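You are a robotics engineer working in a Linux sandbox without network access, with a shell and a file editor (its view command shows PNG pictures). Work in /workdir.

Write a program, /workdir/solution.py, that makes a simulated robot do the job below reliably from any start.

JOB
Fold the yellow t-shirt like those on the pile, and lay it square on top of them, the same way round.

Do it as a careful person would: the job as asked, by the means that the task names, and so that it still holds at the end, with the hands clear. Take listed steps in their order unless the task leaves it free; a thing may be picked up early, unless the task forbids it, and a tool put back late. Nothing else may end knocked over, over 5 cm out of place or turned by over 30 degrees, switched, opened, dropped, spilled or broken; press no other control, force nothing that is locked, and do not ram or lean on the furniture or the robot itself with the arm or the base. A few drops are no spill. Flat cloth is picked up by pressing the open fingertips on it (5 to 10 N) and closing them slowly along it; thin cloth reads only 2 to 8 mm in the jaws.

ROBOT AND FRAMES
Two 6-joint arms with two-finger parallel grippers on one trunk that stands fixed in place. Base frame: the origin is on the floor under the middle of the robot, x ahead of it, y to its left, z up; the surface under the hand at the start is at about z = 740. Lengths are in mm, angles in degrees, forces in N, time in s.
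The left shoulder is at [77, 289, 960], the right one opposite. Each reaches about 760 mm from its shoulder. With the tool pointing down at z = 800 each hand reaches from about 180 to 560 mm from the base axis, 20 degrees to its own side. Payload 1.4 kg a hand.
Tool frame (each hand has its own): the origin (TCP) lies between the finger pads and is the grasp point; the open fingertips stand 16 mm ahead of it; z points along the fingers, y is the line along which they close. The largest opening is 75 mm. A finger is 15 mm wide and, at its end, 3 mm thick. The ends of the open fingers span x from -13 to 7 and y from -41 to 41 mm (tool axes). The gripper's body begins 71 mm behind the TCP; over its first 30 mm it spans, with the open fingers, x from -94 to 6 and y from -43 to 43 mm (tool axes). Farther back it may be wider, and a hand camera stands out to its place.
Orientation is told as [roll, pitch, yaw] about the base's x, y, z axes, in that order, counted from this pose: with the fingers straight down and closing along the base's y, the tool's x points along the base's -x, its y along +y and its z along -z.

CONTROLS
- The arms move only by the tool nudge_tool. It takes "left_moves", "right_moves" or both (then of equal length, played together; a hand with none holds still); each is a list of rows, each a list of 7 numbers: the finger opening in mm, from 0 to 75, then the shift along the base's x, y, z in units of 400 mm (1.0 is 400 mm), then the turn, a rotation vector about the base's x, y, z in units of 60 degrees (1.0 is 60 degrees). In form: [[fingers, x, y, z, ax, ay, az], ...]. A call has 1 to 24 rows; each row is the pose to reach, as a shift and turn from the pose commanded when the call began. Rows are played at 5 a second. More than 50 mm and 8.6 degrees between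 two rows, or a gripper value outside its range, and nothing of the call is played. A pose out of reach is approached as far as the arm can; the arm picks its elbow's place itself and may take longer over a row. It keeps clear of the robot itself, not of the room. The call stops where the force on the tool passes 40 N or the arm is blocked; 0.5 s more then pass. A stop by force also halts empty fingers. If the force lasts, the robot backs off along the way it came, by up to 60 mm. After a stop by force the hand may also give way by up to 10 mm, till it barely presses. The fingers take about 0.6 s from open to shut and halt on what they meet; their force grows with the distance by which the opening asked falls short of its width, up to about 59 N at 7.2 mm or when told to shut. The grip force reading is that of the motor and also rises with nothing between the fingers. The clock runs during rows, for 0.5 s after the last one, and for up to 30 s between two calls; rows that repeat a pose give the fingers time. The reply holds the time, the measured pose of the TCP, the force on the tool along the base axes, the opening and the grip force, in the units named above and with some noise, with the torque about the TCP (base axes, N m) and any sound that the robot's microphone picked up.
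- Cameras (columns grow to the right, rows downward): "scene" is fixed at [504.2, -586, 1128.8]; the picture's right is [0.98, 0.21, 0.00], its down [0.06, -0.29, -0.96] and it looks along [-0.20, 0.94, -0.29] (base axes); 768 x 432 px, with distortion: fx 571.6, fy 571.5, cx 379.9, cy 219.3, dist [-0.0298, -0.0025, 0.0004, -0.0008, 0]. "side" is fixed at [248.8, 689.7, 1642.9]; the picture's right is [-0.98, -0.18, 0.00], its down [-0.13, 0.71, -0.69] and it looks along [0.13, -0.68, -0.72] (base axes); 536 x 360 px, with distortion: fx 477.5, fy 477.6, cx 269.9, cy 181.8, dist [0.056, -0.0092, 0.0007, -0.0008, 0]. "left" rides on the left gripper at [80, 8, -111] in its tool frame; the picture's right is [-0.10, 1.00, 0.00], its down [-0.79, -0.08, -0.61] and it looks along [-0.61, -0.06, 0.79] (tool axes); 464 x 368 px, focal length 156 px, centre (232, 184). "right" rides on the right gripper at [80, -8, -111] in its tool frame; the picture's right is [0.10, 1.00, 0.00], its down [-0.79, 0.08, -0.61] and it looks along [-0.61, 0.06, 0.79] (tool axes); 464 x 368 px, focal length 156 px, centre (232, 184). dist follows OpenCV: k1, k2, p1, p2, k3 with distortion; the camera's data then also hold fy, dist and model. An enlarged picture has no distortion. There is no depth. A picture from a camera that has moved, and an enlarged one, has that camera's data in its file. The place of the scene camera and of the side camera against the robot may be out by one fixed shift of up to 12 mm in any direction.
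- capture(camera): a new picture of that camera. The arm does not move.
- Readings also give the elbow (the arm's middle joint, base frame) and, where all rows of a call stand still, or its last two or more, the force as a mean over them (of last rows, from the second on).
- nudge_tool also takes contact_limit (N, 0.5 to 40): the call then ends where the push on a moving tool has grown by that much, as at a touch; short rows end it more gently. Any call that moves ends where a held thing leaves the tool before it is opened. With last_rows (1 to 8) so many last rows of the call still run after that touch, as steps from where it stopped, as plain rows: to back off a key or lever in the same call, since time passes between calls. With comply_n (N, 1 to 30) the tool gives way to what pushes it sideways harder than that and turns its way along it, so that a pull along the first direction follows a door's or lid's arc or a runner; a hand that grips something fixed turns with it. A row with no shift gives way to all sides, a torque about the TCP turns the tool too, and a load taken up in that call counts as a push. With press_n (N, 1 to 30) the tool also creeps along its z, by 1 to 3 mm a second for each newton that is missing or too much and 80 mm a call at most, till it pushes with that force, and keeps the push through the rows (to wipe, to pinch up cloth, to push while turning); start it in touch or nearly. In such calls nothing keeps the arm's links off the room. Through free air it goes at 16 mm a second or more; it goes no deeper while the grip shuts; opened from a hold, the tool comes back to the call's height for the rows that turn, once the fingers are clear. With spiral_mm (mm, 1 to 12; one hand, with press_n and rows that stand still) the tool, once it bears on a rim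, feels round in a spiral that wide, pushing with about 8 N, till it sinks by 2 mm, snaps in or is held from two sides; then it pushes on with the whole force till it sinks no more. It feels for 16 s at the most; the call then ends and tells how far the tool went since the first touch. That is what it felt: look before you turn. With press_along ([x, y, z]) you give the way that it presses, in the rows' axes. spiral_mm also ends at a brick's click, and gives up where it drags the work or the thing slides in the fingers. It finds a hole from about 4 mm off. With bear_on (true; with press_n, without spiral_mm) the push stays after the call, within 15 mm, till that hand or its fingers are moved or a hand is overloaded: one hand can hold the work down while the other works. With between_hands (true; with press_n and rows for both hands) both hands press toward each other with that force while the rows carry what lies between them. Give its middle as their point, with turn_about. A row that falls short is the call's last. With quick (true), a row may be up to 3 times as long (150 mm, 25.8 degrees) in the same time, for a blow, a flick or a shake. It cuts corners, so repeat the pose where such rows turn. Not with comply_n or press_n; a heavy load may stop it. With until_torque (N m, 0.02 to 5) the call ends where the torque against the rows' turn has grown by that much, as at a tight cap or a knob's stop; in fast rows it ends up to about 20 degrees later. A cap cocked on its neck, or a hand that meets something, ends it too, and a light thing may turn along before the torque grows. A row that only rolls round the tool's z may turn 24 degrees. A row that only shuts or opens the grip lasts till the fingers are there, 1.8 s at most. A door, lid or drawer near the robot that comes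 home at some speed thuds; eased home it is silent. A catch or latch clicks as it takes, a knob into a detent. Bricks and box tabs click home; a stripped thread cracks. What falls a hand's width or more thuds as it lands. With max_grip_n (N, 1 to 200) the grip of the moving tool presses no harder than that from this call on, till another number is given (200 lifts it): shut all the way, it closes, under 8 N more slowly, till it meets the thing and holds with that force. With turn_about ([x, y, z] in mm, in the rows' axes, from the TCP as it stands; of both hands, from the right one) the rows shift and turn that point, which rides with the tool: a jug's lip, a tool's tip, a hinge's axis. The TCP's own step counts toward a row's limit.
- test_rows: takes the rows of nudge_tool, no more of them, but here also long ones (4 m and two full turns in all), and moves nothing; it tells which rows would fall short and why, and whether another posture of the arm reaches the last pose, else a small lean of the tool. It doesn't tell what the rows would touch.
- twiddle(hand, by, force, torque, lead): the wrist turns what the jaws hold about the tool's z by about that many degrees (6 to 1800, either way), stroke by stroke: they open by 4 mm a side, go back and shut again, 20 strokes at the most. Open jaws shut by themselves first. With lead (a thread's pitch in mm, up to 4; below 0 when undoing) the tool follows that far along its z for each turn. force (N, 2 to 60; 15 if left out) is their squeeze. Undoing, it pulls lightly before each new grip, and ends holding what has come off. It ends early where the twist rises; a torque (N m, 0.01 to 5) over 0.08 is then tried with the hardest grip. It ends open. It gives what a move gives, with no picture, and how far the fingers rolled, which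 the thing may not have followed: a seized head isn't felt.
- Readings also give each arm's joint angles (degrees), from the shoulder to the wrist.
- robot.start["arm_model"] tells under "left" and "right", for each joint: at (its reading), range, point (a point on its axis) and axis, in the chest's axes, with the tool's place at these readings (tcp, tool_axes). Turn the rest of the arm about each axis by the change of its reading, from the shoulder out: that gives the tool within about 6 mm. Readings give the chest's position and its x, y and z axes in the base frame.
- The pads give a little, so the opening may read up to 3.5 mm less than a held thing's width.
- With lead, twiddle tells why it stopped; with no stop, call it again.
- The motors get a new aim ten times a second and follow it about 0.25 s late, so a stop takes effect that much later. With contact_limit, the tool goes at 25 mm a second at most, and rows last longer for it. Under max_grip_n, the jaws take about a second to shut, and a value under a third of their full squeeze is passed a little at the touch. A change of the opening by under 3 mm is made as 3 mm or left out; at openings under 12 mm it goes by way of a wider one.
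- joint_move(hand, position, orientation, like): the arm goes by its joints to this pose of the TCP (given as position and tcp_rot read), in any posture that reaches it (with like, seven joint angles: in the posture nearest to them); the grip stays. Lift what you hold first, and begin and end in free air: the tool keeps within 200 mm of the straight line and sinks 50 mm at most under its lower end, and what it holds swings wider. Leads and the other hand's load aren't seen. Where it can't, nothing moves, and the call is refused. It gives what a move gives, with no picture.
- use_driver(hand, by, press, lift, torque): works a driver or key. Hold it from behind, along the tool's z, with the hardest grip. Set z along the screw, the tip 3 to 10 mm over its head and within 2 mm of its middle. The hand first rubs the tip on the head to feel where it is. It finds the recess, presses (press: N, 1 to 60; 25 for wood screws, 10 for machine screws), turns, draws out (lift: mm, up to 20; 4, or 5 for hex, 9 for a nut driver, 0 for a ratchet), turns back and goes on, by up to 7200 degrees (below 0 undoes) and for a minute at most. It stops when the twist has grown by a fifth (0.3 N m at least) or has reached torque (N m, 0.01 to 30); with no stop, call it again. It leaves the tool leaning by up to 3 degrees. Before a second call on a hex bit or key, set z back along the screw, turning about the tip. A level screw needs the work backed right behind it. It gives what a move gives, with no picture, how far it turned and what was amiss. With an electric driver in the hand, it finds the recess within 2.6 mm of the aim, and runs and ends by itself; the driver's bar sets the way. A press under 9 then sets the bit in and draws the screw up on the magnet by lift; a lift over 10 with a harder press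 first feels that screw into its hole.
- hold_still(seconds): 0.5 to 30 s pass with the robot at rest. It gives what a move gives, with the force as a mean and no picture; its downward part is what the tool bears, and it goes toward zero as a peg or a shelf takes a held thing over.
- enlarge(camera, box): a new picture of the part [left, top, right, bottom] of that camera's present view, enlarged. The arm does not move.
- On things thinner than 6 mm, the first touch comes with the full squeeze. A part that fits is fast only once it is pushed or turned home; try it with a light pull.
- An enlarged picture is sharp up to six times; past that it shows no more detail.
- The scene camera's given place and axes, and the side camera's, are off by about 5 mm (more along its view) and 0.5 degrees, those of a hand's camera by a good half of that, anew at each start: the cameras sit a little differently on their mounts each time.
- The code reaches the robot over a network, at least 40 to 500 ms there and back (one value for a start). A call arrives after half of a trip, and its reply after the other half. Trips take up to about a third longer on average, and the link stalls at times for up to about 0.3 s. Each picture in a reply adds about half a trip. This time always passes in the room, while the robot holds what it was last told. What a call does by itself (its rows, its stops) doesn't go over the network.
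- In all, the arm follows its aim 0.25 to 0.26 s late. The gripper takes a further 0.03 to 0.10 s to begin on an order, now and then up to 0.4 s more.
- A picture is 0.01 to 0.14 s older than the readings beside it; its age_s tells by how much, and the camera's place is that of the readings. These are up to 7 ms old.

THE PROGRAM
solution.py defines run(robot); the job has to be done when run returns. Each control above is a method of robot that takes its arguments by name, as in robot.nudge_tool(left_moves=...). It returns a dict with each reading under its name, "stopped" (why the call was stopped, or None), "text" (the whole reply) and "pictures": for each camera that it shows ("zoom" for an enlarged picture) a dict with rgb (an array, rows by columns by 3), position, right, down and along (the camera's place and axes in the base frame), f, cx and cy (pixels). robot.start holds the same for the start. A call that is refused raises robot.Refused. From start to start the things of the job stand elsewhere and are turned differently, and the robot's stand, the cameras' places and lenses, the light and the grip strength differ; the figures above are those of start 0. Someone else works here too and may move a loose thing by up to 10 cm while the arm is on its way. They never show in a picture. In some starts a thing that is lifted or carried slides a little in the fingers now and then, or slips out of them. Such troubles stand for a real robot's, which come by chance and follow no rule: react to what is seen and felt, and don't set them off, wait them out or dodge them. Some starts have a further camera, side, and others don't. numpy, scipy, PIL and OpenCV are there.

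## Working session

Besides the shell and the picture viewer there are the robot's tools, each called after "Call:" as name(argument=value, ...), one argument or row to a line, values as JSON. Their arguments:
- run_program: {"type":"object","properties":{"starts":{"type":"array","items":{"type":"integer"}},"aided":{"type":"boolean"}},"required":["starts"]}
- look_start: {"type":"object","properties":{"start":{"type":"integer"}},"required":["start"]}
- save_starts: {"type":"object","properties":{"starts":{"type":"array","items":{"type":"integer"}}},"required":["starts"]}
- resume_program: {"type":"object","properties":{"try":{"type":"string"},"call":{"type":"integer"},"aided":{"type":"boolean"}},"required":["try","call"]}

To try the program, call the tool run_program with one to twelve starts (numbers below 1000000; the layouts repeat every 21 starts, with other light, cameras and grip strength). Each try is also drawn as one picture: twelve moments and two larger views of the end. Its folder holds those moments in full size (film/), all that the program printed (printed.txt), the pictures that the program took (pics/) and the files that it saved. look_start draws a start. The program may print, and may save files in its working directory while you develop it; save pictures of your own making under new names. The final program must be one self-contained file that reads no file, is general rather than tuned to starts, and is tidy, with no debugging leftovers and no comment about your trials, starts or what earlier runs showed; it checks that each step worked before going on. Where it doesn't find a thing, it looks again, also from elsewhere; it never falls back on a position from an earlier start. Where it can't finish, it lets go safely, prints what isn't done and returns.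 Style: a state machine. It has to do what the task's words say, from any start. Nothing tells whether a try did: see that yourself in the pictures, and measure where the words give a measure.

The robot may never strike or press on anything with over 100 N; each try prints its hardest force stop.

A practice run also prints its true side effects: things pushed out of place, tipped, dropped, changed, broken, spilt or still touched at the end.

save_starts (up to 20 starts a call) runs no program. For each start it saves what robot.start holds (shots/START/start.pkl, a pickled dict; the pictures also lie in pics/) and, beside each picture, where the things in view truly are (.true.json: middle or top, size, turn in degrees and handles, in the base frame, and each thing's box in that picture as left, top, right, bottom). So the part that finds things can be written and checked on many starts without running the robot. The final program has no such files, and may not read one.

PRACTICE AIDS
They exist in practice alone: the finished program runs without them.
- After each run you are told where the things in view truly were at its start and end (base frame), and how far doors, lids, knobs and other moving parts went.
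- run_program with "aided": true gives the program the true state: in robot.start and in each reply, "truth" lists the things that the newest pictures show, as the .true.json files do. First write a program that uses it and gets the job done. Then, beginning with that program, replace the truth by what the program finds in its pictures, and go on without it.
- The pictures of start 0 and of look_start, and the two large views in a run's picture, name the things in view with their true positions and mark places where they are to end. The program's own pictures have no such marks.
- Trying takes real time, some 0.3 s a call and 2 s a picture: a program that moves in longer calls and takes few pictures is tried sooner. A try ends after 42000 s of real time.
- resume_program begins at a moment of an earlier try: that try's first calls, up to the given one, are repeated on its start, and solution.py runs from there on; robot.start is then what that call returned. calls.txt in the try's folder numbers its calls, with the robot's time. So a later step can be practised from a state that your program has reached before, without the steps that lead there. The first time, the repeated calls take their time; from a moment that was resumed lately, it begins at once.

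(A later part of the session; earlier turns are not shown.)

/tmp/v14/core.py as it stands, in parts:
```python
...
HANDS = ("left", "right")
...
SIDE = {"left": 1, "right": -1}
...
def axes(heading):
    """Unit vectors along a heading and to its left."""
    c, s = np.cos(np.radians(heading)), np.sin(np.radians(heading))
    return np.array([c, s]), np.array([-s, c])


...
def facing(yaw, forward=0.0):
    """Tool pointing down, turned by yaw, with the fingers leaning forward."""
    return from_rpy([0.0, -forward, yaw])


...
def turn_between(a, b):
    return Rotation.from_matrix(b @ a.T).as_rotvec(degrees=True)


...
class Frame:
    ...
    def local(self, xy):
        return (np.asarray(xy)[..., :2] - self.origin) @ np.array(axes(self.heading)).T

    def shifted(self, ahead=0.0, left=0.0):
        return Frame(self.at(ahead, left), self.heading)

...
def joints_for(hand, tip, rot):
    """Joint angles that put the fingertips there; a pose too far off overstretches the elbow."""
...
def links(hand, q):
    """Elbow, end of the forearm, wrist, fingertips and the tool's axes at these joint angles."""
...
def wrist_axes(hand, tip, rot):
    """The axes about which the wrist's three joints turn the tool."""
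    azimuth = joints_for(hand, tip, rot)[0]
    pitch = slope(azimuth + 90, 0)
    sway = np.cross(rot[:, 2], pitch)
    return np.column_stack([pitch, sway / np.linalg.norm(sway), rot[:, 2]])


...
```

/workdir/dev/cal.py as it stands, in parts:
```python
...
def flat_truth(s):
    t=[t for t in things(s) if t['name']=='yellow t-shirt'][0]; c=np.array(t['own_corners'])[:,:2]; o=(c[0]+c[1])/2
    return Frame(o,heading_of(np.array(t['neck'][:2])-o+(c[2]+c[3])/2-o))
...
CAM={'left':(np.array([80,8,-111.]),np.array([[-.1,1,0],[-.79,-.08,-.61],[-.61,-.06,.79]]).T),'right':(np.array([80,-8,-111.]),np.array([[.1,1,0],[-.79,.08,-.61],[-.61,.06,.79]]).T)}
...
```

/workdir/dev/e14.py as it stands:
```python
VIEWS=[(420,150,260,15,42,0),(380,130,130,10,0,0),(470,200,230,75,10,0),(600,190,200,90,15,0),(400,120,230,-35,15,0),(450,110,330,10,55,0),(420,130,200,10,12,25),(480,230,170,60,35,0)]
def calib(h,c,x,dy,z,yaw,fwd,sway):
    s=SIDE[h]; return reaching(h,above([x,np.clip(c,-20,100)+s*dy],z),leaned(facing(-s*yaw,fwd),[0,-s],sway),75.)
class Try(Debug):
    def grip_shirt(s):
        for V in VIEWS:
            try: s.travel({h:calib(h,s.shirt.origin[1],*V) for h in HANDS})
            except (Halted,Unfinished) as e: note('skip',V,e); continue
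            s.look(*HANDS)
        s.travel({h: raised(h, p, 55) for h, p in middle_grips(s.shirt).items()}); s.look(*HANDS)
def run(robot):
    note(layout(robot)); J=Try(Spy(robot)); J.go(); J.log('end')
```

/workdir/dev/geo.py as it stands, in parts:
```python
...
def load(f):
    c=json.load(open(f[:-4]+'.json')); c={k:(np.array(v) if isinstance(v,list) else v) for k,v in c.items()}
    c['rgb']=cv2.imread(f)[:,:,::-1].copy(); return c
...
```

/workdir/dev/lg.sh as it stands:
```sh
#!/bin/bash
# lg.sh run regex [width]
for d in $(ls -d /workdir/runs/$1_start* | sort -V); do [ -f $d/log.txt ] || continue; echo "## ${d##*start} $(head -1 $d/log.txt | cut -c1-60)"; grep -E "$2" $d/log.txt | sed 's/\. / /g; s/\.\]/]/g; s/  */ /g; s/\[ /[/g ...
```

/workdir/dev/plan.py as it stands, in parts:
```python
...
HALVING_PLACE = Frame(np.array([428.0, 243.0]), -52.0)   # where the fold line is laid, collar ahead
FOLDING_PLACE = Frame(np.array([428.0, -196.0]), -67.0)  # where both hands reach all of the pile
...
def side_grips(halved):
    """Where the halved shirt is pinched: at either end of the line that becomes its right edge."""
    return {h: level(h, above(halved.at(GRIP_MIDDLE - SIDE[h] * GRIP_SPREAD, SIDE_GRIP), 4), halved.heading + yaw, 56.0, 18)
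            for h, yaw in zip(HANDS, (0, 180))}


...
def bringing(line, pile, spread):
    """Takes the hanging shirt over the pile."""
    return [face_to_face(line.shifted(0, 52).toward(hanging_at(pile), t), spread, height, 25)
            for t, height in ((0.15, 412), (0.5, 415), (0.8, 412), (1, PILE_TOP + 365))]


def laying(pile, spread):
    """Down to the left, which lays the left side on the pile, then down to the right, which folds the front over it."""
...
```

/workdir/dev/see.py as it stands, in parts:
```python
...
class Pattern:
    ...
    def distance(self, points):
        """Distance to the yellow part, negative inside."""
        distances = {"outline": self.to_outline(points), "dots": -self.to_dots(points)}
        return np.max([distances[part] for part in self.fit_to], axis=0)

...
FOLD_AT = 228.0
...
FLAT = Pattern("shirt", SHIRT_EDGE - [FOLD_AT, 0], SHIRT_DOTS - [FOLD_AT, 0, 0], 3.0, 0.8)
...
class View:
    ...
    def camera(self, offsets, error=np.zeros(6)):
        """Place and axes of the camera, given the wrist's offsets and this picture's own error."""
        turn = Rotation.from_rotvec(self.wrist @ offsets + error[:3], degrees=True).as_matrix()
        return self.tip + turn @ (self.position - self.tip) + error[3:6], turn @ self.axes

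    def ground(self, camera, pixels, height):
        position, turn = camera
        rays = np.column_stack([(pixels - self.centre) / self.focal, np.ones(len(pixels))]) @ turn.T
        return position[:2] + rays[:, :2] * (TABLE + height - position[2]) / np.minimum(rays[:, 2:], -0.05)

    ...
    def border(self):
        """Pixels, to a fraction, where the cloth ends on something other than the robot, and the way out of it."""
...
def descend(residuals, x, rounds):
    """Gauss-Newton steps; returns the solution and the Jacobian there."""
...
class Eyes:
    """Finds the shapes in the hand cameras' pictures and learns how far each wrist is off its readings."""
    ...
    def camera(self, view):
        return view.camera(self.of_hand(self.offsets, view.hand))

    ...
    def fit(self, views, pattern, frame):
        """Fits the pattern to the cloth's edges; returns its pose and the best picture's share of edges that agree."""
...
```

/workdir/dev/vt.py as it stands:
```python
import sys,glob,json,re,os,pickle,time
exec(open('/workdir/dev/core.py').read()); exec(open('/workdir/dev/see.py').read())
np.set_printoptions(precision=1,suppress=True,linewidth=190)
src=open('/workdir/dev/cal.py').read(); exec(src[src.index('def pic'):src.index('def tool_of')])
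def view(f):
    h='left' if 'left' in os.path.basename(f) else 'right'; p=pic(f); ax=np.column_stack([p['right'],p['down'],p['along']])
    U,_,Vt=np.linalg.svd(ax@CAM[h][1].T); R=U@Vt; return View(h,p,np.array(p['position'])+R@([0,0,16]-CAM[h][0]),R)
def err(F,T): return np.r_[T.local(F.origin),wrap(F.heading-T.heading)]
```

Call:
run_program(
  starts=[2,3,5,11,7,15,20,0,4,13],
)

```text
start 2: the program crashed; ended at 0 s after 0 calls; force stops 0; side effects: none; picture: runs/020_start2/film.png
truly, at the start (base frame, mm): yellow t-shirt middle [509.0, 69.0, 742.0], its own corners (two of the hem, then the upper outer ends) [[323.0, 285.0, 742.0], [245.0, -38.0, 742.0], [562.0, -203.0, 743.0], [679.0, 288.0, 743.0]], the middle of its top edge [706.0, 22.0, 742.0], 100% lying open; folded yellow t-shirt middle [335.0, -360.0, 771.0], turned -66.0 degrees; folded yellow t-shirt middle [332.0, -359.0, 750.0], turned -68.0 degrees
truly, at the end (base frame, mm): yellow t-shirt middle [509.0, 69.0, 742.0], its own corners (two of the hem, then the upper outer ends) [[323.0, 285.0, 742.0], [245.0, -38.0, 742.0], [562.0, -203.0, 743.0], [679.0, 288.0, 743.0]], the middle of its top edge [706.0, 22.0, 742.0], 100% lying open; folded yellow t-shirt middle [335.0, -360.0, 771.0], turned -66.0 degrees; folded yellow t-shirt middle [332.0, -359.0, 750.0], turned -68.0 degrees
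Traceback (most recent call last):
  File "solution.py", line 1071, in run
    note(layout(robot)); J=Try(Spy(robot)); J.go(); J.log('end')
         ~~~~~~^^^^^^^
  File "solution.py", line 1003, in layout
    ts=sorted([t for t in robot.start['truth'] if t['name'].startswith('folded')],key=lambda t:t['centre'][2])
                          ~~~~~~~~~~~^^^^^^^^^
KeyError: 'truth'

start 3: the program crashed; ended at 0 s after 0 calls; force stops 0; side effects: none; picture: runs/020_start3/film.png
truly, at the start (base frame, mm): yellow t-shirt middle [546.0, 49.0, 742.0], its own corners (two of the hem, then the upper outer ends) [[313.0, 213.0, 742.0], [317.0, -120.0, 742.0], [664.0, -202.0, 743.0], [658.0, 302.0, 743.0]], the middle of its top edge [749.0, 51.0, 742.0], 100% lying open; folded yellow t-shirt middle [378.0, -323.0, 771.0], turned -71.0 degrees; folded yellow t-shirt middle [376.0, -317.0, 750.0], turned -74.0 degrees
truly, at the end (base frame, mm): yellow t-shirt middle [546.0, 49.0, 742.0], its own corners (two of the hem, then the upper outer ends) [[313.0, 213.0, 742.0], [317.0, -120.0, 742.0], [664.0, -202.0, 743.0], [658.0, 302.0, 743.0]], the middle of its top edge [749.0, 51.0, 742.0], 100% lying open; folded yellow t-shirt middle [378.0, -323.0, 771.0], turned -71.0 degrees; folded yellow t-shirt middle [376.0, -317.0, 750.0], turned -74.0 degrees
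Traceback (most recent call last):
  File "solution.py", line 1071, in run
    note(layout(robot)); J=Try(Spy(robot)); J.go(); J.log('end')
         ~~~~~~^^^^^^^
  File "solution.py", line 1003, in layout
    ts=sorted([t for t in robot.start['truth'] if t['name'].startswith('folded')],key=lambda t:t['centre'][2])
                          ~~~~~~~~~~~^^^^^^^^^
KeyError: 'truth'

start 5: the program crashed; ended at 0 s after 0 calls; force stops 0; side effects: none; picture: runs/020_start5/film.png
truly, at the start (base frame, mm): yellow t-shirt middle [492.0, 46.0, 742.0], its own corners (two of the hem, then the upper outer ends) [[278.0, 235.0, 742.0], [245.0, -96.0, 742.0], [581.0, -216.0, 743.0], [631.0, 286.0, 743.0]], the middle of its top edge [694.0, 26.0, 742.0], 100% lying open; folded yellow t-shirt middle [551.0, -382.0, 771.0], turned -108.0 degrees; folded yellow t-shirt middle [550.0, -377.0, 750.0], turned -110.0 degrees
truly, at the end (base frame, mm): yellow t-shirt middle [492.0, 46.0, 742.0], its own corners (two of the hem, then the upper outer ends) [[278.0, 235.0, 742.0], [245.0, -96.0, 742.0], [581.0, -216.0, 743.0], [631.0, 286.0, 743.0]], the middle of its top edge [694.0, 26.0, 742.0], 100% lying open; folded yellow t-shirt middle [551.0, -382.0, 771.0], turned -108.0 degrees; folded yellow t-shirt middle [550.0, -377.0, 750.0], turned -110.0 degrees
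Traceback (most recent call last):
  File "solution.py", line 1071, in run
    note(layout(robot)); J=Try(Spy(robot)); J.go(); J.log('end')
         ~~~~~~^^^^^^^
  File "solution.py", line 1003, in layout
    ts=sorted([t for t in robot.start['truth'] if t['name'].startswith('folded')],key=lambda t:t['centre'][2])
                          ~~~~~~~~~~~^^^^^^^^^
KeyError: 'truth'

start 11: the program crashed; ended at 0 s after 0 calls; force stops 0; side effects: none; picture: runs/020_start11/film.png
truly, at the start (base frame, mm): yellow t-shirt middle [507.0, 160.0, 742.0], its own corners (two of the hem, then the upper outer ends) [[230.0, 227.0, 742.0], [355.0, -81.0, 742.0], [708.0, -31.0, 742.0], [518.0, 437.0, 742.0]], the middle of its top edge [695.0, 236.0, 742.0], 100% lying open; folded yellow t-shirt middle [539.0, -257.0, 771.0], turned -78.0 degrees; folded yellow t-shirt middle [538.0, -248.0, 750.0], turned -81.0 degrees
truly, at the end (base frame, mm): yellow t-shirt middle [507.0, 160.0, 742.0], its own corners (two of the hem, then the upper outer ends) [[230.0, 227.0, 742.0], [355.0, -81.0, 742.0], [708.0, -31.0, 742.0], [518.0, 437.0, 742.0]], the middle of its top edge [695.0, 236.0, 742.0], 100% lying open; folded yellow t-shirt middle [539.0, -257.0, 771.0], turned -78.0 degrees; folded yellow t-shirt middle [538.0, -248.0, 750.0], turned -81.0 degrees
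Traceback (most recent call last):
  File "solution.py", line 1071, in run
    note(layout(robot)); J=Try(Spy(robot)); J.go(); J.log('end')
         ~~~~~~^^^^^^^
  File "solution.py", line 1003, in layout
    ts=sorted([t for t in robot.start['truth'] if t['name'].startswith('folded')],key=lambda t:t['centre'][2])
                          ~~~~~~~~~~~^^^^^^^^^
KeyError: 'truth'

start 7: the program crashed; ended at 0 s after 0 calls; force stops 0; side effects: none; picture: runs/020_start7/film.png
truly, at the start (base frame, mm): yellow t-shirt middle [473.0, 79.0, 742.0], its own corners (two of the hem, then the upper outer ends) [[238.0, 240.0, 742.0], [245.0, -93.0, 742.0], [593.0, -171.0, 743.0], [582.0, 334.0, 743.0]], the middle of its top edge [676.0, 83.0, 742.0], 100% lying open; folded yellow t-shirt middle [430.0, -318.0, 771.0], turned -117.0 degrees; folded yellow t-shirt middle [428.0, -309.0, 750.0], turned -120.0 degrees
truly, at the end (base frame, mm): yellow t-shirt middle [473.0, 79.0, 742.0], its own corners (two of the hem, then the upper outer ends) [[238.0, 240.0, 742.0], [245.0, -93.0, 742.0], [593.0, -171.0, 743.0], [582.0, 334.0, 743.0]], the middle of its top edge [676.0, 83.0, 742.0], 100% lying open; folded yellow t-shirt middle [430.0, -318.0, 771.0], turned -117.0 degrees; folded yellow t-shirt middle [428.0, -309.0, 750.0], turned -120.0 degrees
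Traceback (most recent call last):
  File "solution.py", line 1071, in run
    note(layout(robot)); J=Try(Spy(robot)); J.go(); J.log('end')
         ~~~~~~^^^^^^^
  File "solution.py", line 1003, in layout
    ts=sorted([t for t in robot.start['truth'] if t['name'].startswith('folded')],key=lambda t:t['centre'][2])
                          ~~~~~~~~~~~^^^^^^^^^
KeyError: 'truth'

start 15: the program crashed; ended at 0 s after 0 calls; force stops 0; side effects: none; picture: runs/020_start15/film.png
truly, at the start (base frame, mm): yellow t-shirt middle [515.0, -30.0, 742.0], its own corners (two of the hem, then the upper outer ends) [[267.0, 111.0, 742.0], [303.0, -220.0, 742.0], [656.0, -268.0, 743.0], [602.0, 234.0, 743.0]], the middle of its top edge [717.0, -8.0, 742.0], 100% lying open; folded yellow t-shirt middle [484.0, -490.0, 771.0], turned -69.0 degrees; folded yellow t-shirt middle [482.0, -487.0, 750.0], turned -71.0 degrees
truly, at the end (base frame, mm): yellow t-shirt middle [515.0, -30.0, 742.0], its own corners (two of the hem, then the upper outer ends) [[267.0, 111.0, 742.0], [303.0, -220.0, 742.0], [656.0, -268.0, 743.0], [602.0, 234.0, 743.0]], the middle of its top edge [717.0, -8.0, 742.0], 100% lying open; folded yellow t-shirt middle [484.0, -490.0, 771.0], turned -69.0 degrees; folded yellow t-shirt middle [482.0, -487.0, 750.0], turned -71.0 degrees
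Traceback (most recent call last):
  File "solution.py", line 1071, in run
    note(layout(robot)); J=Try(Spy(robot)); J.go(); J.log('end')
         ~~~~~~^^^^^^^
  File "solution.py", line 1003, in layout
    ts=sorted([t for t in robot.start['truth'] if t['name'].startswith('folded')],key=lambda t:t['centre'][2])
                          ~~~~~~~~~~~^^^^^^^^^
KeyError: 'truth'

start 20: the program crashed; ended at 0 s after 0 calls; force stops 0; side effects: none; picture: runs/020_start20/film.png
truly, at the start (base frame, mm): yellow t-shirt middle [463.0, -2.0, 742.0], its own corners (two of the hem, then the upper outer ends) [[190.0, 80.0, 742.0], [298.0, -235.0, 742.0], [654.0, -203.0, 743.0], [488.0, 273.0, 743.0]], the middle of its top edge [655.0, 64.0, 742.0], 100% lying open; folded yellow t-shirt middle [444.0, -389.0, 771.0], turned -95.0 degrees; folded yellow t-shirt middle [442.0, -390.0, 750.0], turned -97.0 degrees
truly, at the end (base frame, mm): yellow t-shirt middle [463.0, -2.0, 742.0], its own corners (two of the hem, then the upper outer ends) [[190.0, 80.0, 742.0], [298.0, -235.0, 742.0], [654.0, -203.0, 743.0], [488.0, 273.0, 743.0]], the middle of its top edge [655.0, 64.0, 742.0], 100% lying open; folded yellow t-shirt middle [444.0, -389.0, 771.0], turned -95.0 degrees; folded yellow t-shirt middle [442.0, -390.0, 750.0], turned -97.0 degrees
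Traceback (most recent call last):
  File "solution.py", line 1071, in run
    note(layout(robot)); J=Try(Spy(robot)); J.go(); J.log('end')
         ~~~~~~^^^^^^^
  File "solution.py", line 1003, in layout
    ts=sorted([t for t in robot.start['truth'] if t['name'].startswith('folded')],key=lambda t:t['centre'][2])
                          ~~~~~~~~~~~^^^^^^^^^
KeyError: 'truth'

start 0: the program crashed; ended at 0 s after 0 calls; force stops 0; side effects: none; picture: runs/020_start0/film.png
truly, at the start (base frame, mm): yellow t-shirt middle [469.0, 71.0, 742.0], its own corners (two of the hem, then the upper outer ends) [[229.0, 225.0, 742.0], [247.0, -107.0, 742.0], [597.0, -175.0, 743.0], [571.0, 329.0, 743.0]], the middle of its top edge [672.0, 82.0, 742.0], 100% lying open; folded yellow t-shirt middle [460.0, -406.0, 771.0], turned -65.0 degrees; folded yellow t-shirt middle [457.0, -405.0, 750.0], turned -67.0 degrees
truly, at the end (base frame, mm): yellow t-shirt middle [469.0, 71.0, 742.0], its own corners (two of the hem, then the upper outer ends) [[229.0, 225.0, 742.0], [247.0, -107.0, 742.0], [597.0, -175.0, 743.0], [571.0, 329.0, 743.0]], the middle of its top edge [672.0, 82.0, 742.0], 100% lying open; folded yellow t-shirt middle [460.0, -406.0, 771.0], turned -65.0 degrees; folded yellow t-shirt middle [457.0, -405.0, 750.0], turned -67.0 degrees
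Traceback (most recent call last):
  File "solution.py", line 1071, in run
    note(layout(robot)); J=Try(Spy(robot)); J.go(); J.log('end')
         ~~~~~~^^^^^^^
  File "solution.py", line 1003, in layout
    ts=sorted([t for t in robot.start['truth'] if t['name'].startswith('folded')],key=lambda t:t['centre'][2])
                          ~~~~~~~~~~~^^^^^^^^^
KeyError: 'truth'

start 4: the program crashed; ended at 0 s after 0 calls; force stops 0; side effects: none; picture: runs/020_start4/film.png
truly, at the start (base frame, mm): yellow t-shirt middle [501.0, 123.0, 742.0], its own corners (two of the hem, then the upper outer ends) [[299.0, 324.0, 742.0], [246.0, -5.0, 742.0], [575.0, -144.0, 743.0], [654.0, 354.0, 743.0]], the middle of its top edge [701.0, 91.0, 742.0], 100% lying open; folded yellow t-shirt middle [365.0, -300.0, 771.0], turned -57.0 degrees; folded yellow t-shirt middle [360.0, -301.0, 750.0], turned -59.0 degrees
truly, at the end (base frame, mm): yellow t-shirt middle [501.0, 123.0, 742.0], its own corners (two of the hem, then the upper outer ends) [[299.0, 324.0, 742.0], [246.0, -5.0, 742.0], [575.0, -144.0, 743.0], [654.0, 354.0, 743.0]], the middle of its top edge [701.0, 91.0, 742.0], 100% lying open; folded yellow t-shirt middle [365.0, -300.0, 771.0], turned -57.0 degrees; folded yellow t-shirt middle [360.0, -301.0, 750.0], turned -59.0 degrees
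Traceback (most recent call last):
  File "solution.py", line 1071, in run
    note(layout(robot)); J=Try(Spy(robot)); J.go(); J.log('end')
         ~~~~~~^^^^^^^
  File "solution.py", line 1003, in layout
    ts=sorted([t for t in robot.start['truth'] if t['name'].startswith('folded')],key=lambda t:t['centre'][2])
                          ~~~~~~~~~~~^^^^^^^^^
KeyError: 'truth'

start 13: the program crashed; ended at 0 s after 0 calls; force stops 0; side effects: none; picture: runs/020_start13/film.png
truly, at the start (base frame, mm): yellow t-shirt middle [541.0, -59.0, 742.0], its own corners (two of the hem, then the upper outer ends) [[301.0, 95.0, 742.0], [319.0, -238.0, 742.0], [670.0, -304.0, 743.0], [642.0, 199.0, 743.0]], the middle of its top edge [744.0, -48.0, 742.0], 100% lying open; folded yellow t-shirt middle [385.0, -458.0, 771.0], turned -117.0 degrees; folded yellow t-shirt middle [383.0, -449.0, 750.0], turned -120.0 degrees
truly, at the end (base frame, mm): yellow t-shirt middle [541.0, -59.0, 742.0], its own corners (two of the hem, then the upper outer ends) [[301.0, 95.0, 742.0], [319.0, -238.0, 742.0], [670.0, -304.0, 743.0], [642.0, 199.0, 743.0]], the middle of its top edge [744.0, -48.0, 742.0], 100% lying open; folded yellow t-shirt middle [385.0, -458.0, 771.0], turned -117.0 degrees; folded yellow t-shirt middle [383.0, -449.0, 750.0], turned -120.0 degrees
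Traceback (most recent call last):
  File "solution.py", line 1071, in run
    note(layout(robot)); J=Try(Spy(robot)); J.go(); J.log('end')
         ~~~~~~^^^^^^^
  File "solution.py", line 1003, in layout
    ts=sorted([t for t in robot.start['truth'] if t['name'].startswith('folded')],key=lambda t:t['centre'][2])
                          ~~~~~~~~~~~^^^^^^^^^
KeyError: 'truth'
```

```bash
cd /workdir; dev/lg.sh 020 'skip|TROUBLE|FAILED' | grep -v '^##' | head; ls runs/020_start2/pics/*.png | wc -l
```

```text
4
```

```bash
cd /workdir; sed -i "s/for t in robot.start\['truth'\] if/for t in robot.start.get('truth',[]) if/" dev/dbg.py; dev/mk.sh dev/core.py dev/see.py dev/plan.py dev/job.py dev/dbg.py dev/e14.py
```

```text
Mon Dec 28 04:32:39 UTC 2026
```

Call:
run_program(
  starts=[2,3,5,11,7,15,20,0,4,13],
  aided=true,
)

```text
start 2: the program ran to its end; ended at 50 s after 31 calls; force stops 0; side effects: none; picture: runs/021_start2/film.png
truly, at the start (base frame, mm): yellow t-shirt middle [509.0, 69.0, 742.0], its own corners (two of the hem, then the upper outer ends) [[323.0, 285.0, 742.0], [245.0, -38.0, 742.0], [562.0, -203.0, 743.0], [679.0, 288.0, 743.0]], the middle of its top edge [706.0, 22.0, 742.0], 100% lying open; folded yellow t-shirt middle [335.0, -360.0, 771.0], turned -66.0 degrees; folded yellow t-shirt middle [332.0, -359.0, 750.0], turned -68.0 degrees
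truly, at the end (base frame, mm): yellow t-shirt middle [509.0, 69.0, 742.0], its own corners (two of the hem, then the upper outer ends) [[323.0, 285.0, 742.0], [245.0, -38.0, 742.0], [562.0, -203.0, 743.0], [679.0, 288.0, 743.0]], the middle of its top edge [706.0, 22.0, 742.0], 100% lying open; folded yellow t-shirt middle [335.0, -360.0, 771.0], turned -66.0 degrees; folded yellow t-shirt middle [332.0, -359.0, 750.0], turned -68.0 degrees

start 3: the program ran to its end; ended at 42 s after 31 calls; force stops 0; side effects: none; picture: runs/021_start3/film.png
truly, at the start (base frame, mm): yellow t-shirt middle [546.0, 49.0, 742.0], its own corners (two of the hem, then the upper outer ends) [[313.0, 213.0, 742.0], [317.0, -120.0, 742.0], [664.0, -202.0, 743.0], [658.0, 302.0, 743.0]], the middle of its top edge [749.0, 51.0, 742.0], 100% lying open; folded yellow t-shirt middle [378.0, -323.0, 771.0], turned -71.0 degrees; folded yellow t-shirt middle [376.0, -317.0, 750.0], turned -74.0 degrees
truly, at the end (base frame, mm): yellow t-shirt middle [546.0, 49.0, 742.0], its own corners (two of the hem, then the upper outer ends) [[313.0, 213.0, 742.0], [317.0, -120.0, 742.0], [664.0, -202.0, 743.0], [658.0, 302.0, 743.0]], the middle of its top edge [749.0, 51.0, 742.0], 100% lying open; folded yellow t-shirt middle [378.0, -323.0, 771.0], turned -71.0 degrees; folded yellow t-shirt middle [376.0, -317.0, 750.0], turned -74.0 degrees

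start 5: the program ran to its end; ended at 52 s after 31 calls; force stops 0; side effects: none; picture: runs/021_start5/film.png
truly, at the start (base frame, mm): yellow t-shirt middle [492.0, 46.0, 742.0], its own corners (two of the hem, then the upper outer ends) [[278.0, 235.0, 742.0], [245.0, -96.0, 742.0], [581.0, -216.0, 743.0], [631.0, 286.0, 743.0]], the middle of its top edge [694.0, 26.0, 742.0], 100% lying open; folded yellow t-shirt middle [551.0, -382.0, 771.0], turned -108.0 degrees; folded yellow t-shirt middle [550.0, -377.0, 750.0], turned -110.0 degrees
truly, at the end (base frame, mm): yellow t-shirt middle [492.0, 46.0, 742.0], its own corners (two of the hem, then the upper outer ends) [[278.0, 235.0, 742.0], [245.0, -96.0, 742.0], [581.0, -216.0, 743.0], [631.0, 286.0, 743.0]], the middle of its top edge [694.0, 26.0, 742.0], 100% lying open; folded yellow t-shirt middle [550.0, -377.0, 750.0], turned -110.0 degrees; folded yellow t-shirt middle [551.0, -382.0, 771.0], turned -108.0 degrees

start 11: the program ran to its end; ended at 53 s after 31 calls; force stops 0; side effects: none; picture: runs/021_start11/film.png
truly, at the start (base frame, mm): yellow t-shirt middle [507.0, 160.0, 742.0], its own corners (two of the hem, then the upper outer ends) [[230.0, 227.0, 742.0], [355.0, -81.0, 742.0], [708.0, -31.0, 742.0], [518.0, 437.0, 742.0]], the middle of its top edge [695.0, 236.0, 742.0], 100% lying open; folded yellow t-shirt middle [539.0, -257.0, 771.0], turned -78.0 degrees; folded yellow t-shirt middle [538.0, -248.0, 750.0], turned -81.0 degrees
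truly, at the end (base frame, mm): yellow t-shirt middle [507.0, 160.0, 742.0], its own corners (two of the hem, then the upper outer ends) [[230.0, 227.0, 742.0], [355.0, -81.0, 742.0], [708.0, -31.0, 742.0], [518.0, 437.0, 742.0]], the middle of its top edge [695.0, 236.0, 742.0], 100% lying open; folded yellow t-shirt middle [538.0, -248.0, 750.0], turned -81.0 degrees; folded yellow t-shirt middle [539.0, -257.0, 771.0], turned -78.0 degrees

start 7: the program ran to its end; ended at 42 s after 31 calls; force stops 0; side effects: none; picture: runs/021_start7/film.png
truly, at the start (base frame, mm): yellow t-shirt middle [473.0, 79.0, 742.0], its own corners (two of the hem, then the upper outer ends) [[238.0, 240.0, 742.0], [245.0, -93.0, 742.0], [593.0, -171.0, 743.0], [582.0, 334.0, 743.0]], the middle of its top edge [676.0, 83.0, 742.0], 100% lying open; folded yellow t-shirt middle [430.0, -318.0, 771.0], turned -117.0 degrees; folded yellow t-shirt middle [428.0, -309.0, 750.0], turned -120.0 degrees
truly, at the end (base frame, mm): yellow t-shirt middle [473.0, 79.0, 742.0], its own corners (two of the hem, then the upper outer ends) [[238.0, 240.0, 742.0], [245.0, -93.0, 742.0], [593.0, -171.0, 743.0], [582.0, 334.0, 743.0]], the middle of its top edge [676.0, 83.0, 742.0], 100% lying open; folded yellow t-shirt middle [428.0, -309.0, 750.0], turned -120.0 degrees; folded yellow t-shirt middle [430.0, -318.0, 771.0], turned -117.0 degrees

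start 15: the program ran to its end; ended at 49 s after 31 calls; force stops 0; side effects: none; picture: runs/021_start15/film.png
truly, at the start (base frame, mm): yellow t-shirt middle [515.0, -30.0, 742.0], its own corners (two of the hem, then the upper outer ends) [[267.0, 111.0, 742.0], [303.0, -220.0, 742.0], [656.0, -268.0, 743.0], [602.0, 234.0, 743.0]], the middle of its top edge [717.0, -8.0, 742.0], 100% lying open; folded yellow t-shirt middle [484.0, -490.0, 771.0], turned -69.0 degrees; folded yellow t-shirt middle [482.0, -487.0, 750.0], turned -71.0 degrees
truly, at the end (base frame, mm): yellow t-shirt middle [515.0, -30.0, 742.0], its own corners (two of the hem, then the upper outer ends) [[267.0, 111.0, 742.0], [303.0, -220.0, 742.0], [656.0, -268.0, 743.0], [602.0, 234.0, 743.0]], the middle of its top edge [717.0, -8.0, 742.0], 100% lying open; folded yellow t-shirt middle [484.0, -490.0, 771.0], turned -69.0 degrees; folded yellow t-shirt middle [482.0, -487.0, 750.0], turned -71.0 degrees

start 20: the program ran to its end; ended at 55 s after 31 calls; force stops 0; side effects: none; picture: runs/021_start20/film.png
truly, at the start (base frame, mm): yellow t-shirt middle [463.0, -2.0, 742.0], its own corners (two of the hem, then the upper outer ends) [[190.0, 80.0, 742.0], [298.0, -235.0, 742.0], [654.0, -203.0, 743.0], [488.0, 273.0, 743.0]], the middle of its top edge [655.0, 64.0, 742.0], 100% lying open; folded yellow t-shirt middle [444.0, -389.0, 771.0], turned -95.0 degrees; folded yellow t-shirt middle [442.0, -390.0, 750.0], turned -97.0 degrees
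truly, at the end (base frame, mm): yellow t-shirt middle [463.0, -2.0, 742.0], its own corners (two of the hem, then the upper outer ends) [[190.0, 80.0, 742.0], [298.0, -235.0, 742.0], [654.0, -203.0, 743.0], [488.0, 273.0, 743.0]], the middle of its top edge [655.0, 64.0, 742.0], 100% lying open; folded yellow t-shirt middle [442.0, -390.0, 750.0], turned -97.0 degrees; folded yellow t-shirt middle [444.0, -389.0, 771.0], turned -95.0 degrees

start 0: the program ran to its end; ended at 48 s after 31 calls; force stops 0; side effects: none; picture: runs/021_start0/film.png
truly, at the start (base frame, mm): yellow t-shirt middle [469.0, 71.0, 742.0], its own corners (two of the hem, then the upper outer ends) [[229.0, 225.0, 742.0], [247.0, -107.0, 742.0], [597.0, -175.0, 743.0], [571.0, 329.0, 743.0]], the middle of its top edge [672.0, 82.0, 742.0], 100% lying open; folded yellow t-shirt middle [460.0, -406.0, 771.0], turned -65.0 degrees; folded yellow t-shirt middle [457.0, -405.0, 750.0], turned -67.0 degrees
truly, at the end (base frame, mm): yellow t-shirt middle [469.0, 71.0, 742.0], its own corners (two of the hem, then the upper outer ends) [[229.0, 225.0, 742.0], [247.0, -107.0, 742.0], [597.0, -175.0, 743.0], [571.0, 329.0, 743.0]], the middle of its top edge [672.0, 82.0, 742.0], 100% lying open; folded yellow t-shirt middle [460.0, -406.0, 771.0], turned -65.0 degrees; folded yellow t-shirt middle [457.0, -405.0, 750.0], turned -67.0 degrees

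start 4: the program ran to its end; ended at 41 s after 31 calls; force stops 0; side effects: none; picture: runs/021_start4/film.png
truly, at the start (base frame, mm): yellow t-shirt middle [501.0, 123.0, 742.0], its own corners (two of the hem, then the upper outer ends) [[299.0, 324.0, 742.0], [246.0, -5.0, 742.0], [575.0, -144.0, 743.0], [654.0, 354.0, 743.0]], the middle of its top edge [701.0, 91.0, 742.0], 100% lying open; folded yellow t-shirt middle [365.0, -300.0, 771.0], turned -57.0 degrees; folded yellow t-shirt middle [360.0, -301.0, 750.0], turned -59.0 degrees
truly, at the end (base frame, mm): yellow t-shirt middle [501.0, 123.0, 742.0], its own corners (two of the hem, then the upper outer ends) [[299.0, 324.0, 742.0], [246.0, -5.0, 742.0], [575.0, -144.0, 743.0], [654.0, 354.0, 743.0]], the middle of its top edge [701.0, 91.0, 742.0], 100% lying open; folded yellow t-shirt middle [365.0, -300.0, 771.0], turned -57.0 degrees; folded yellow t-shirt middle [360.0, -301.0, 750.0], turned -59.0 degrees

start 13: the program ran to its end; ended at 42 s after 31 calls; force stops 0; side effects: none; picture: runs/021_start13/film.png
truly, at the start (base frame, mm): yellow t-shirt middle [541.0, -59.0, 742.0], its own corners (two of the hem, then the upper outer ends) [[301.0, 95.0, 742.0], [319.0, -238.0, 742.0], [670.0, -304.0, 743.0], [642.0, 199.0, 743.0]], the middle of its top edge [744.0, -48.0, 742.0], 100% lying open; folded yellow t-shirt middle [385.0, -458.0, 771.0], turned -117.0 degrees; folded yellow t-shirt middle [383.0, -449.0, 750.0], turned -120.0 degrees
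truly, at the end (base frame, mm): yellow t-shirt middle [541.0, -59.0, 742.0], its own corners (two of the hem, then the upper outer ends) [[301.0, 95.0, 742.0], [319.0, -238.0, 742.0], [670.0, -304.0, 743.0], [642.0, 199.0, 743.0]], the middle of its top edge [744.0, -48.0, 742.0], 100% lying open; folded yellow t-shirt middle [383.0, -449.0, 750.0], turned -120.0 degrees; folded yellow t-shirt middle [385.0, -458.0, 771.0], turned -117.0 degrees
```

```bash
cd /workdir; dev/lg.sh 021 'skip|TROUBLE|FAILED' | grep -v '^##' | head; ls runs/021_start2/pics/*.png | wc -l
```

```text
24
```

```bash
cd /workdir; cat > dev/jc.py <<'E'
exec(open('/workdir/dev/vt.py').read()); exec(open('/workdir/dev/plan.py').read())
src=open('/workdir/dev/cal.py').read()
D={}
def solve(v,F,x):
    px,outw=v.border(); pat=FLAT
    def cam(x):
        T=Rotation.from_rotvec(x[:3],degrees=True).as_matrix(); return v.position+x[3:6],T@v.axes
    d=lambda x,p:pat.distance(F.local(v.ground(cam(x),p,pat.height)))
    for gate in (35,25,18,12,8,8,6):
        k=np.flatnonzero(np.abs(d(x,px))<gate); k=k[::len(k)//400+1]; p=px[k]
        m,*b=(d(x,p+e) for e in ([0,0],[.3,0],[0,.3])); rise=(np.array(b)-m).T/.3; pp=np.maximum(np.linalg.norm(rise,axis=1),.7)
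        w=((rise*outw[k]).sum(1)>.6*pp*np.linalg.norm(outw[k],axis=1))/np.sqrt(1+(m/np.maximum(gate/5,.5*pp))**2)
        x0=x.copy(); f=lambda x:np.r_[w*(d(x,p)/pp-x[6]),(x[:3]-x0[:3])/3,(x[3:6]-x0[3:6])/15,x[6]/.4]
        x,J=descend(f,x,1)
    r=f(x)[:-7]; J=np.vstack([J[:-7],J[-1:]]); H=J.T@J
    return x,np.sqrt((r**2).sum()/max((w**2).sum(),1)),int((w>.5).sum()),H[:6,:6]-np.outer(H[:6,6],H[6,:6])/H[6,6]
for s in (0,2,3,4,5,7,11,13,15,20):
    F=flat_truth(s).shifted(FOLD_AT); d=f'/workdir/runs/021_start{s}'; fs=sorted(glob.glob(d+'/pics/*_left.png')+glob.glob(d+'/pics/*_right.png'))
    V=[view(f) for f in fs]; E=Eyes(); E.fit(V[:4],FLAT,F)
    for h in HANDS:
        for v,f in zip(V,fs):
            if v.hand!=h: continue
            p,a=E.camera(v); x0=np.r_[turn_between(v.axes,a),p-v.position,0]
            x,e,n,H=solve(v,F,x0); U,_,Vt=np.linalg.svd(v.axes@CAM[h][1].T); R=U@Vt
            D.setdefault((s,h),[]).append(dict(x=x[:6],e=e,n=n,H=H,q=joints_for(h,v.tip,R),cam=v.position,R=R,tip=v.tip,F=F))
pickle.dump(D,open('/tmp/D.pkl','wb'))
E
time python3 dev/jc.py; cat > dev/jc2.py <<'E'
exec(open('/workdir/dev/vt.py').read()); exec(open('/workdir/dev/plan.py').read())
D=pickle.load(open('/tmp/D.pkl','rb'))
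def A_of(h,q,cam):
    t0,R0=links(h,q)[3:]; loc=R0.T@(cam-t0); cols=[]
    for e in .01*np.eye(6):
        t,R=links(h,q+e)[3:]; cols.append(np.r_[turn_between(R0,R),t+R@loc-cam]/.01)
    M=np.zeros((6,6)); M[:3,:3]=R0; M[3:,3:]=R0
    return np.c_[np.array(cols).T,M]
NOISE=np.array([.25,.25,.25,1.2,1.2,1.2])
def white(d): 
    C=np.linalg.inv(d['H']*.25+np.diag(1/np.array([5,5,5,40,40,40.])**2))+np.diag(NOISE**2); return np.linalg.cholesky(np.linalg.inv(C)).T
def tipJ(h,p): q=joints_for(h,p.tip,p.rot); return A_of(h,q,links(h,q)[3])[3:,:6]
ST=[bringing(HALVING_PLACE,FOLDING_PLACE,80)[-1]]+laying(FOLDING_PLACE,80)[0]+laying(FOLDING_PLACE,80)[1][-1:]+[side_grips(HALVING_PLACE.shifted(99))]
SLV={0:34,2:-11,3:-19,4:56,5:-2,7:33,11:-9,13:36,15:27,20:16}
TH={}
for (s,h),L in D.items():
    rows=[white(d)@A_of(h,d['q'],d['cam']) for d in L]; rhs=[white(d)@d['x'] for d in L]
    th=TH[s,h]=np.linalg.lstsq(np.vstack(rows+[np.diag(1/np.array([2,2,2,3,3,3,.3,.3,.3,2.5,2.5,2.5]))]),np.r_[np.concatenate(rhs),np.zeros(12)],rcond=None)[0]
    if __name__=='__main__': print('%2d'%s,h[0],th[:6],th[6:],'res',np.array([np.linalg.norm(b-a@th) for a,b in zip(rows,rhs)]).round().astype(int))
if __name__=='__main__':
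  for s in SLV: print(s,SLV[s],'dz R-L',np.array([(tipJ('right',st['right'])@TH[s,'right'][:6]-tipJ('left',st['left'])@TH[s,'left'][:6])[2] for st in ST]),'side grip',*[tipJ(h,ST[-1][h])@TH[s,h][:6] for h in HANDS])
E
python3 dev/jc2.py
```

```text
 0 l [ 1.2 -0.1  0.4 -0.1 -2.   2.6] [-0.  -0.1 -0.  -4.2 -0.3  0.5] res [2 2 2 3 2 4 2 2 1 2 2]
 0 r [-1.2 -1.4  2.6 -2.5  3.6  1.3] [ 0.3  0.  -0.1  1.6  1.8  0.1] res [2 2 3 1 3 6 2 2 2 2 3]
 2 l [ 0.2  0.2  0.1 -0.3 -0.3 -1.2] [-0.  -0.1  0.  -1.2 -0.5 -0.9] res [1 1 1 1 1 3 1 2 1 1 2]
 2 r [-0.7  0.9  0.4  0.8  0.2 -0.1] [ 0.1 -0.4 -0.  -3.2  0.5 -0.2] res [2 2 2 3 2 4 2 2 1 3 7]
 3 l [-0.7 -0.2  0.8 -1.3  1.4 -3.3] [-0.2 -0.1  0.1 -3.4 -3.9  2.6] res [2 2 1 2 2 4 2 2 1 2 2]
 3 r [-1.3  1.4 -0.5  1.9  1.6 -3.5] [-0.1 -0.3  0.1 -2.4 -2.4 -2.2] res [2 1 2 3 2 2 3 2 2 2 3]
 4 l [-0.1  3.1 -3.3  4.2  0.6 -0.8] [-0.4 -0.4  0.   1.4  0.2  0.9] res [3 2 4 3 2 2 2 4 1 4 6]
 4 r [ 0.4 -1.2  2.3 -1.8 -1.2 -1.2] [ 0.2 -0.  -0.  -0.9  1.8  1.2] res [2 2 2 1 3 4 2 1 1 2 3]
 5 l [-0.2 -0.9  1.5 -1.6  0.8  0.9] [ 0.1 -0.2  0.1  1.  -1.9 -3.7] res [2 2 2 2 2 4 2 1 1 1 2]
 5 r [-0.7  3.  -2.2  3.3 -0.5  3.9] [ 0.2 -0.5  0.  -0.1 -1.4 -0.7] res [2 2 3 3 2 3 3 3 2 4 8]
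 7 l [ 0.5 -1.3  1.9 -1.8 -0.8  0.6] [ 0.  -0.1  0.1 -1.3 -2.1 -1.7] res [2 2 3 2 3 5 2 1 1 2 3]
 7 r [-0.3 -1.1  2.2 -2.2  1.3 -0.1] [ 0.3 -0.3 -0.1 -1.   3.1 -0.4] res [2 2 3 1 2 5 2 1 1 2 3]
11 l [ 0.2  0.6 -0.6  1.1  0.  -0.2] [-0.4 -0.4  0.  -3.1 -1.5  0.3] res [3 2 2 3 3 4 2 2 1 4 3]
11 r [-1.   2.6 -2.8  4.4  0.7 -2.2] [-0.7 -1.2  0.2 -2.7 -4.2 -2.5] res [ 2  3  3  4  7  7  5  3  4  6 36]
13 l [-0.2  0.   0.2 -0.1  0.7 -4.9] [-0.3  0.1  0.2 -0.2 -5.1 -0.8] res [1 1 1 2 1 3 1 2 0 2 2]
13 r [-0.9  0.8  0.  -0.   1.5 -1.9] [ 0.3 -0.5  0.   2.7 -0.2 -2.6] res [2 1 1 2 2 2 1 1 1 2 2]
15 l [-0.4 -3.   4.7 -4.8  0.5  0.3] [-0.  -0.2  0.   1.2 -0.1  1.3] res [3 3 4 2 3 7 3 2 1 3 4]
15 r [-0.2 -0.2  0.9 -1.4  0.4 -0.4] [ 0.5 -0.5 -0.1 -1.6  3.9 -0.4] res [2 2 2 2 2 4 2 1 1 1 2]
20 l [ 0.6 -3.5  5.1 -4.7 -2.4 -0.5] [ 0.1  0.1  0.1 -5.6 -4.   2.9] res [3 2 3 4 4 6 2 1 2 2 1]
20 r [ 0.5  1.4 -0.8  0.4 -1.5  0.6] [ 0.4 -0.6 -0.1 -1.2  1.6  0.5] res [1 1 1 2 1 3 1 1 2 3 6]
0 34 dz R-L [4.9 5.  6.1 4.3 5.9] side grip [-4.1  0.2 -0.8] [3.1 1.4 5.1]
2 -11 dz R-L [-6.8 -7.5 -8.9 -4.4 -8.6] side grip [ 0.2  0.8 -1.4] [ -3.4  -9.9 -10.1]
3 -19 dz R-L [-11.3 -12.1 -14.4  -6.7  -8.3] side grip [ 2.4  2.1 -1.2] [ -5.7 -12.8  -9.6]
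4 56 dz R-L [10.6 11.7 14.4 10.   7.1] side grip [-2.9  3.3 -8.1] [-1.5 -1.  -1. ]
5 -2 dz R-L [-11.3 -14.5 -19.4 -11.  -19.4] side grip [-1.   1.5  0.7] [ -3.3 -12.5 -18.6]
7 33 dz R-L [-3.7 -3.2 -2.3 -2.7  0.7] side grip [-2.6  0.8  1.6] [0.6 2.2 2.3]
11 -9 dz R-L [-2.1 -3.7 -7.8 -1.9 -9.3] side grip [-2.2  2.5 -2.2] [ -7.  -13.7 -11.5]
13 36 dz R-L [-4.3 -6.2 -7.8 -3.8 -4.3] side grip [ 2.   3.6 -0.9] [-1.2 -4.5 -5.2]
15 27 dz R-L [-10.  -10.2 -10.9  -8.3  -4.8] side grip [-4.6  0.5  3.1] [ 1.2  0.6 -1.6]
20 16 dz R-L [-11.4 -13.  -16.2 -11.8 -15.2] side grip [-6.4 -1.9  4.7] [ -2.3  -1.4 -10.5]
real	0m24.177s
user	0m29.937s
sys	0m0.139s
```

```bash
cd /workdir; cat > dev/jc3.py <<'E'
__name__='x'; exec(open('/workdir/dev/jc2.py').read())
def grav(h,q):
    def zs(q):
        e,f,w,t,R=links(h,q); return (t+R@[-30,0,-125])[2]+.6*f[2]+.6*e[2]
    return np.array([zs(q+e)-zs(q) for e in .01*np.eye(6)])/np.radians(.01)/100
def about(h,d):
    W=wrist_axes(h,d['tip'],d['R']); return np.vstack([W,np.cross(np.radians(W.T),d['cam']-d['tip']).T])
keys=list(D); keep={k:[d for i,d in enumerate(D[k]) if not (k==(11,'right') and i==10)] for k in keys}
def model(own,sig,common=None,csig=None,show=False):
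    n=len(sig); nc=0 if common is None else len(csig); rows=[];rhs=[]
    for j,k in enumerate(keys):
        for d in keep[k]:
            r=np.zeros((6,n*len(keys)+nc)); r[:,j*n:j*n+n]=own(k[1],d)
            if nc: r[:,-nc:]=common(k[1],d)
            rows.append(white(d)@r); rhs.append(white(d)@d['x'])
    A=np.vstack(rows); b=np.concatenate(rhs); P=np.diag(1/np.r_[np.tile(sig,len(keys)),csig if nc else []])
    th=np.linalg.lstsq(np.vstack([A,P]),np.r_[b,np.zeros(len(P))],rcond=None)[0]
    ev=((b-A@th)**2).sum()+((P@th)**2).sum()+np.linalg.slogdet(A.T@A+P@P)[1]-np.linalg.slogdet(P@P)[1]
    print('chi2/view %.2f evidence %.0f'%(((b-A@th)**2).sum()/len(rows),ev),np.array2string(th[len(th)-nc:],precision=2))
    return th[:len(th)-nc].reshape(-1,n)
J=lambda h,d:A_of(h,d['q'],d['cam']); S=[1,2,2.5,2.5,2,2.5,.3,.3,.3,2.5,2.5,2.5]
G=lambda h,d:J(h,d)[:,1:6]*grav(h,d['q'])[1:]; B=lambda h,d:J(h,d)[:,1:6]*np.tanh(grav(h,d['q'])[1:]*10)
print('joints',end=' '); model(J,S)
print('tip',end=' '); model(lambda h,d:np.c_[about(h,d),J(h,d)[:,6:]],[2,2,2.5,.3,.3,.3,2.5,2.5,2.5])
print('both',end=' '); t=model(lambda h,d:np.c_[about(h,d),J(h,d)],[2,2,2.5]+S); print(t.std(0))
print('joints+grav',end=' '); model(J,S,G,[1]*5)
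print('joints+back',end=' '); model(J,S,B,[1]*5)
print('joints+grav+back+const',end=' '); t=model(J,S,lambda h,d:np.c_[G(h,d),B(h,d),J(h,d)],[1]*10+S); print(t.std(0)); print(np.corrcoef(t[:,:6].T).round(1))
print('joints+mount',end=' '); t=model(J,S,lambda h,d:J(h,d),S)
print('own grav',end=' '); t=model(lambda h,d:np.c_[J(h,d),G(h,d),B(h,d)],S+[.1]*5+[.2]*5,lambda h,d:np.c_[G(h,d),B(h,d),J(h,d)],[1]*10+S); print(np.array2string(t.std(0),precision=2))
E
python3 dev/jc3.py
```

```text
joints chi2/view 6.61 evidence 2522 []
tip chi2/view 11.51 evidence 3338 []
both chi2/view 4.49 evidence 2168 []
[1.2 0.9 1.2 0.4 0.7 0.7 0.9 1.1 1.2 0.3 0.2 0.  2.1 1.5 1.4]
joints+grav chi2/view 5.63 evidence 2347 [-0.14 -0.46 -0.05 -0.24 -2.01]
joints+back chi2/view 6.30 evidence 2475 [-0.   -0.47 -0.15 -0.04 -0.47]
joints+grav+back+const chi2/view 5.53 evidence 2345 [-0.15 -0.58  0.1   1.12 -0.02  0.23  0.24 -0.04 -0.29 -0.38 -0.2  -0.9  -1.53 -0.1   0.2  -0.48  0.05 -0.21  0.   -1.01 -0.43  1.74]
[0.7 1.7 2.1 2.3 1.4 2.  0.3 0.2 0.1 2.1 2.2 1.6]
[[ 1.  -0.3  0.2 -0.2 -0.8  0.3]
 [-0.3  1.  -1.   1.   0.1  0. ]
 [ 0.2 -1.   1.  -1.  -0.1  0.1]
 [-0.2  1.  -1.   1.   0.1 -0. ]
 [-0.8  0.1 -0.1  0.1  1.  -0.3]
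 [ 0.3  0.   0.1 -0.  -0.3  1. ]]
joints+mount chi2/view 6.59 evidence 2529 [-0.19  0.06  0.73 -0.44  0.19 -0.48  0.04 -0.27  0.01 -1.17 -0.65 -0.68]
own grav chi2/view 4.50 evidence 2265 [-0.16 -0.59  0.14  0.88 -0.03  0.24  0.25 -0.06 -0.23 -0.39 -0.2  -0.95 -1.53 -0.12  0.19 -0.49  0.03 -0.2   0.   -1.01 -0.43  1.64]
[0.66 2.51 2.3  2.41 1.42 1.97 0.32 0.23 0.08 2.11 2.18 1.65 0.12 0.04 0.01 0.01 0.   0.03 0.01 0.04 0.09 0.04]
```

```bash
cd /workdir; cat > dev/jc4.py <<'E'
exec(open('/workdir/dev/jc3.py').read().split("print('joints',")[0])
import functools
for k in keys:
    for d in keep[k]:
        d['J']=J(k[1],d); d['G']=G(k[1],d); d['T']=about(k[1],d); d['W']=white(d); d['B']=B(k[1],d)
white=lambda d:d['W']
def null(h,x,y,z,lean=0):
    tip=np.array([x,SIDE[h]*y,z]); q=joints_for(h,tip,facing(0,lean)); A=A_of(h,q,tip-16*facing(0,lean)[:,2])[:,:6]; return np.linalg.inv(A)[:,:3]
M=[.3,.25,.1,2.2,2.2,1.8]; com=lambda h,d:np.c_[d['G'],d['J'][:,:6]]; cs=[1]*11
for pose in ((320,100,950),(400,150,850),(400,150,780),(450,200,950),(320,100,850)):
  for ind in (.3,):
    N={h:null(h,*pose) for h in HANDS}
    print(pose,ind,end=' '); t=model(lambda h,d:np.c_[d['J'][:,:6]@N[h],d['J']],[2,2,2]+[ind]*6+M,com,cs)
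N={h:null(h,400,150,850) for h in HANDS}
for a,b,ind in ((2,1,.3),(2,1,.6),(1,1.5,.6),(.01,2,.6),(.01,2,1),(1.4,1.4,.3)):
    print(a,b,ind,end=' '); t=model(lambda h,d:np.c_[d['J'][:,:6]@N[h],d['T'],d['J']],[a]*3+[b]*3+[ind]*6+M,com,cs); print('    ',np.array2string(t.std(0)[:12],precision=2),np.corrcoef(t[:,1],t[:,3])[0,1].round(2))
E
python3 dev/jc4.py
```

```text
(320, 100, 950) 0.3 chi2/view 5.68 evidence 2213 [-0.15 -0.52  0.02 -0.2  -2.01 -0.13 -1.17 -1.46 -0.32  0.08 -0.42]
(400, 150, 850) 0.3 chi2/view 5.68 evidence 2211 [-0.15 -0.53  0.03 -0.2  -2.01 -0.14 -1.2  -1.43 -0.37  0.06 -0.44]
(400, 150, 780) 0.3 chi2/view 5.70 evidence 2220 [-0.15 -0.54  0.04 -0.2  -2.01 -0.13 -1.21 -1.43 -0.39  0.02 -0.47]
(450, 200, 950) 0.3 chi2/view 5.69 evidence 2272 [-0.15 -0.53  0.03 -0.19 -2.03 -0.14 -1.25 -1.32 -0.45  0.08 -0.34]
(320, 100, 850) 0.3 chi2/view 5.68 evidence 2209 [-0.15 -0.53  0.03 -0.21 -2.01 -0.12 -1.19 -1.46 -0.32  0.04 -0.48]
2 1 0.3 chi2/view 3.95 evidence 1942 [-0.06 -0.34 -0.17  0.2  -2.05 -0.1   0.03 -1.59  0.39 -0.09 -0.38]
     [1.14 0.71 1.72 1.1  0.89 0.7  0.29 0.18 0.23 0.18 0.15 0.06] 0.44
2 1 0.6 chi2/view 3.93 evidence 1968 [-0.06 -0.33 -0.17  0.21 -2.04 -0.14  0.05 -1.56  0.4  -0.   -0.39]
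     [1.08 0.65 1.64 1.1  0.9  0.58 0.32 0.22 0.26 0.23 0.22 0.17] 0.41
1 1.5 0.6 chi2/view 3.89 evidence 1931 [-0.04 -0.29 -0.22  0.25 -2.03 -0.14  0.57 -2.04  1.03 -0.   -0.37]
     [0.79 0.48 0.62 1.24 1.02 1.42 0.3  0.23 0.25 0.26 0.34 0.24] 0.38
0.01 2 0.6 chi2/view 4.06 evidence 1942 [-0.04 -0.27 -0.24  0.21 -2.02 -0.15  0.88 -2.35  1.45  0.01 -0.29]
     [0.   0.   0.   1.46 1.07 1.96 0.31 0.32 0.24 0.41 0.68 0.23] 0.56
0.01 2 1 chi2/view 3.93 evidence 1974 [-0.04 -0.27 -0.24  0.25 -2.03 -0.14  0.87 -2.31  1.43  0.   -0.29]
     [0.   0.   0.   1.38 1.04 1.69 0.36 0.43 0.36 0.6  0.96 0.52] 0.55
1.4 1.4 0.3 chi2/view 3.90 evidence 1914 [-0.05 -0.31 -0.21  0.25 -2.04 -0.12  0.39 -1.87  0.78 -0.07 -0.36]
     [1.06 0.62 1.11 1.2  1.   1.26 0.28 0.18 0.23 0.19 0.16 0.06] 0.38
```

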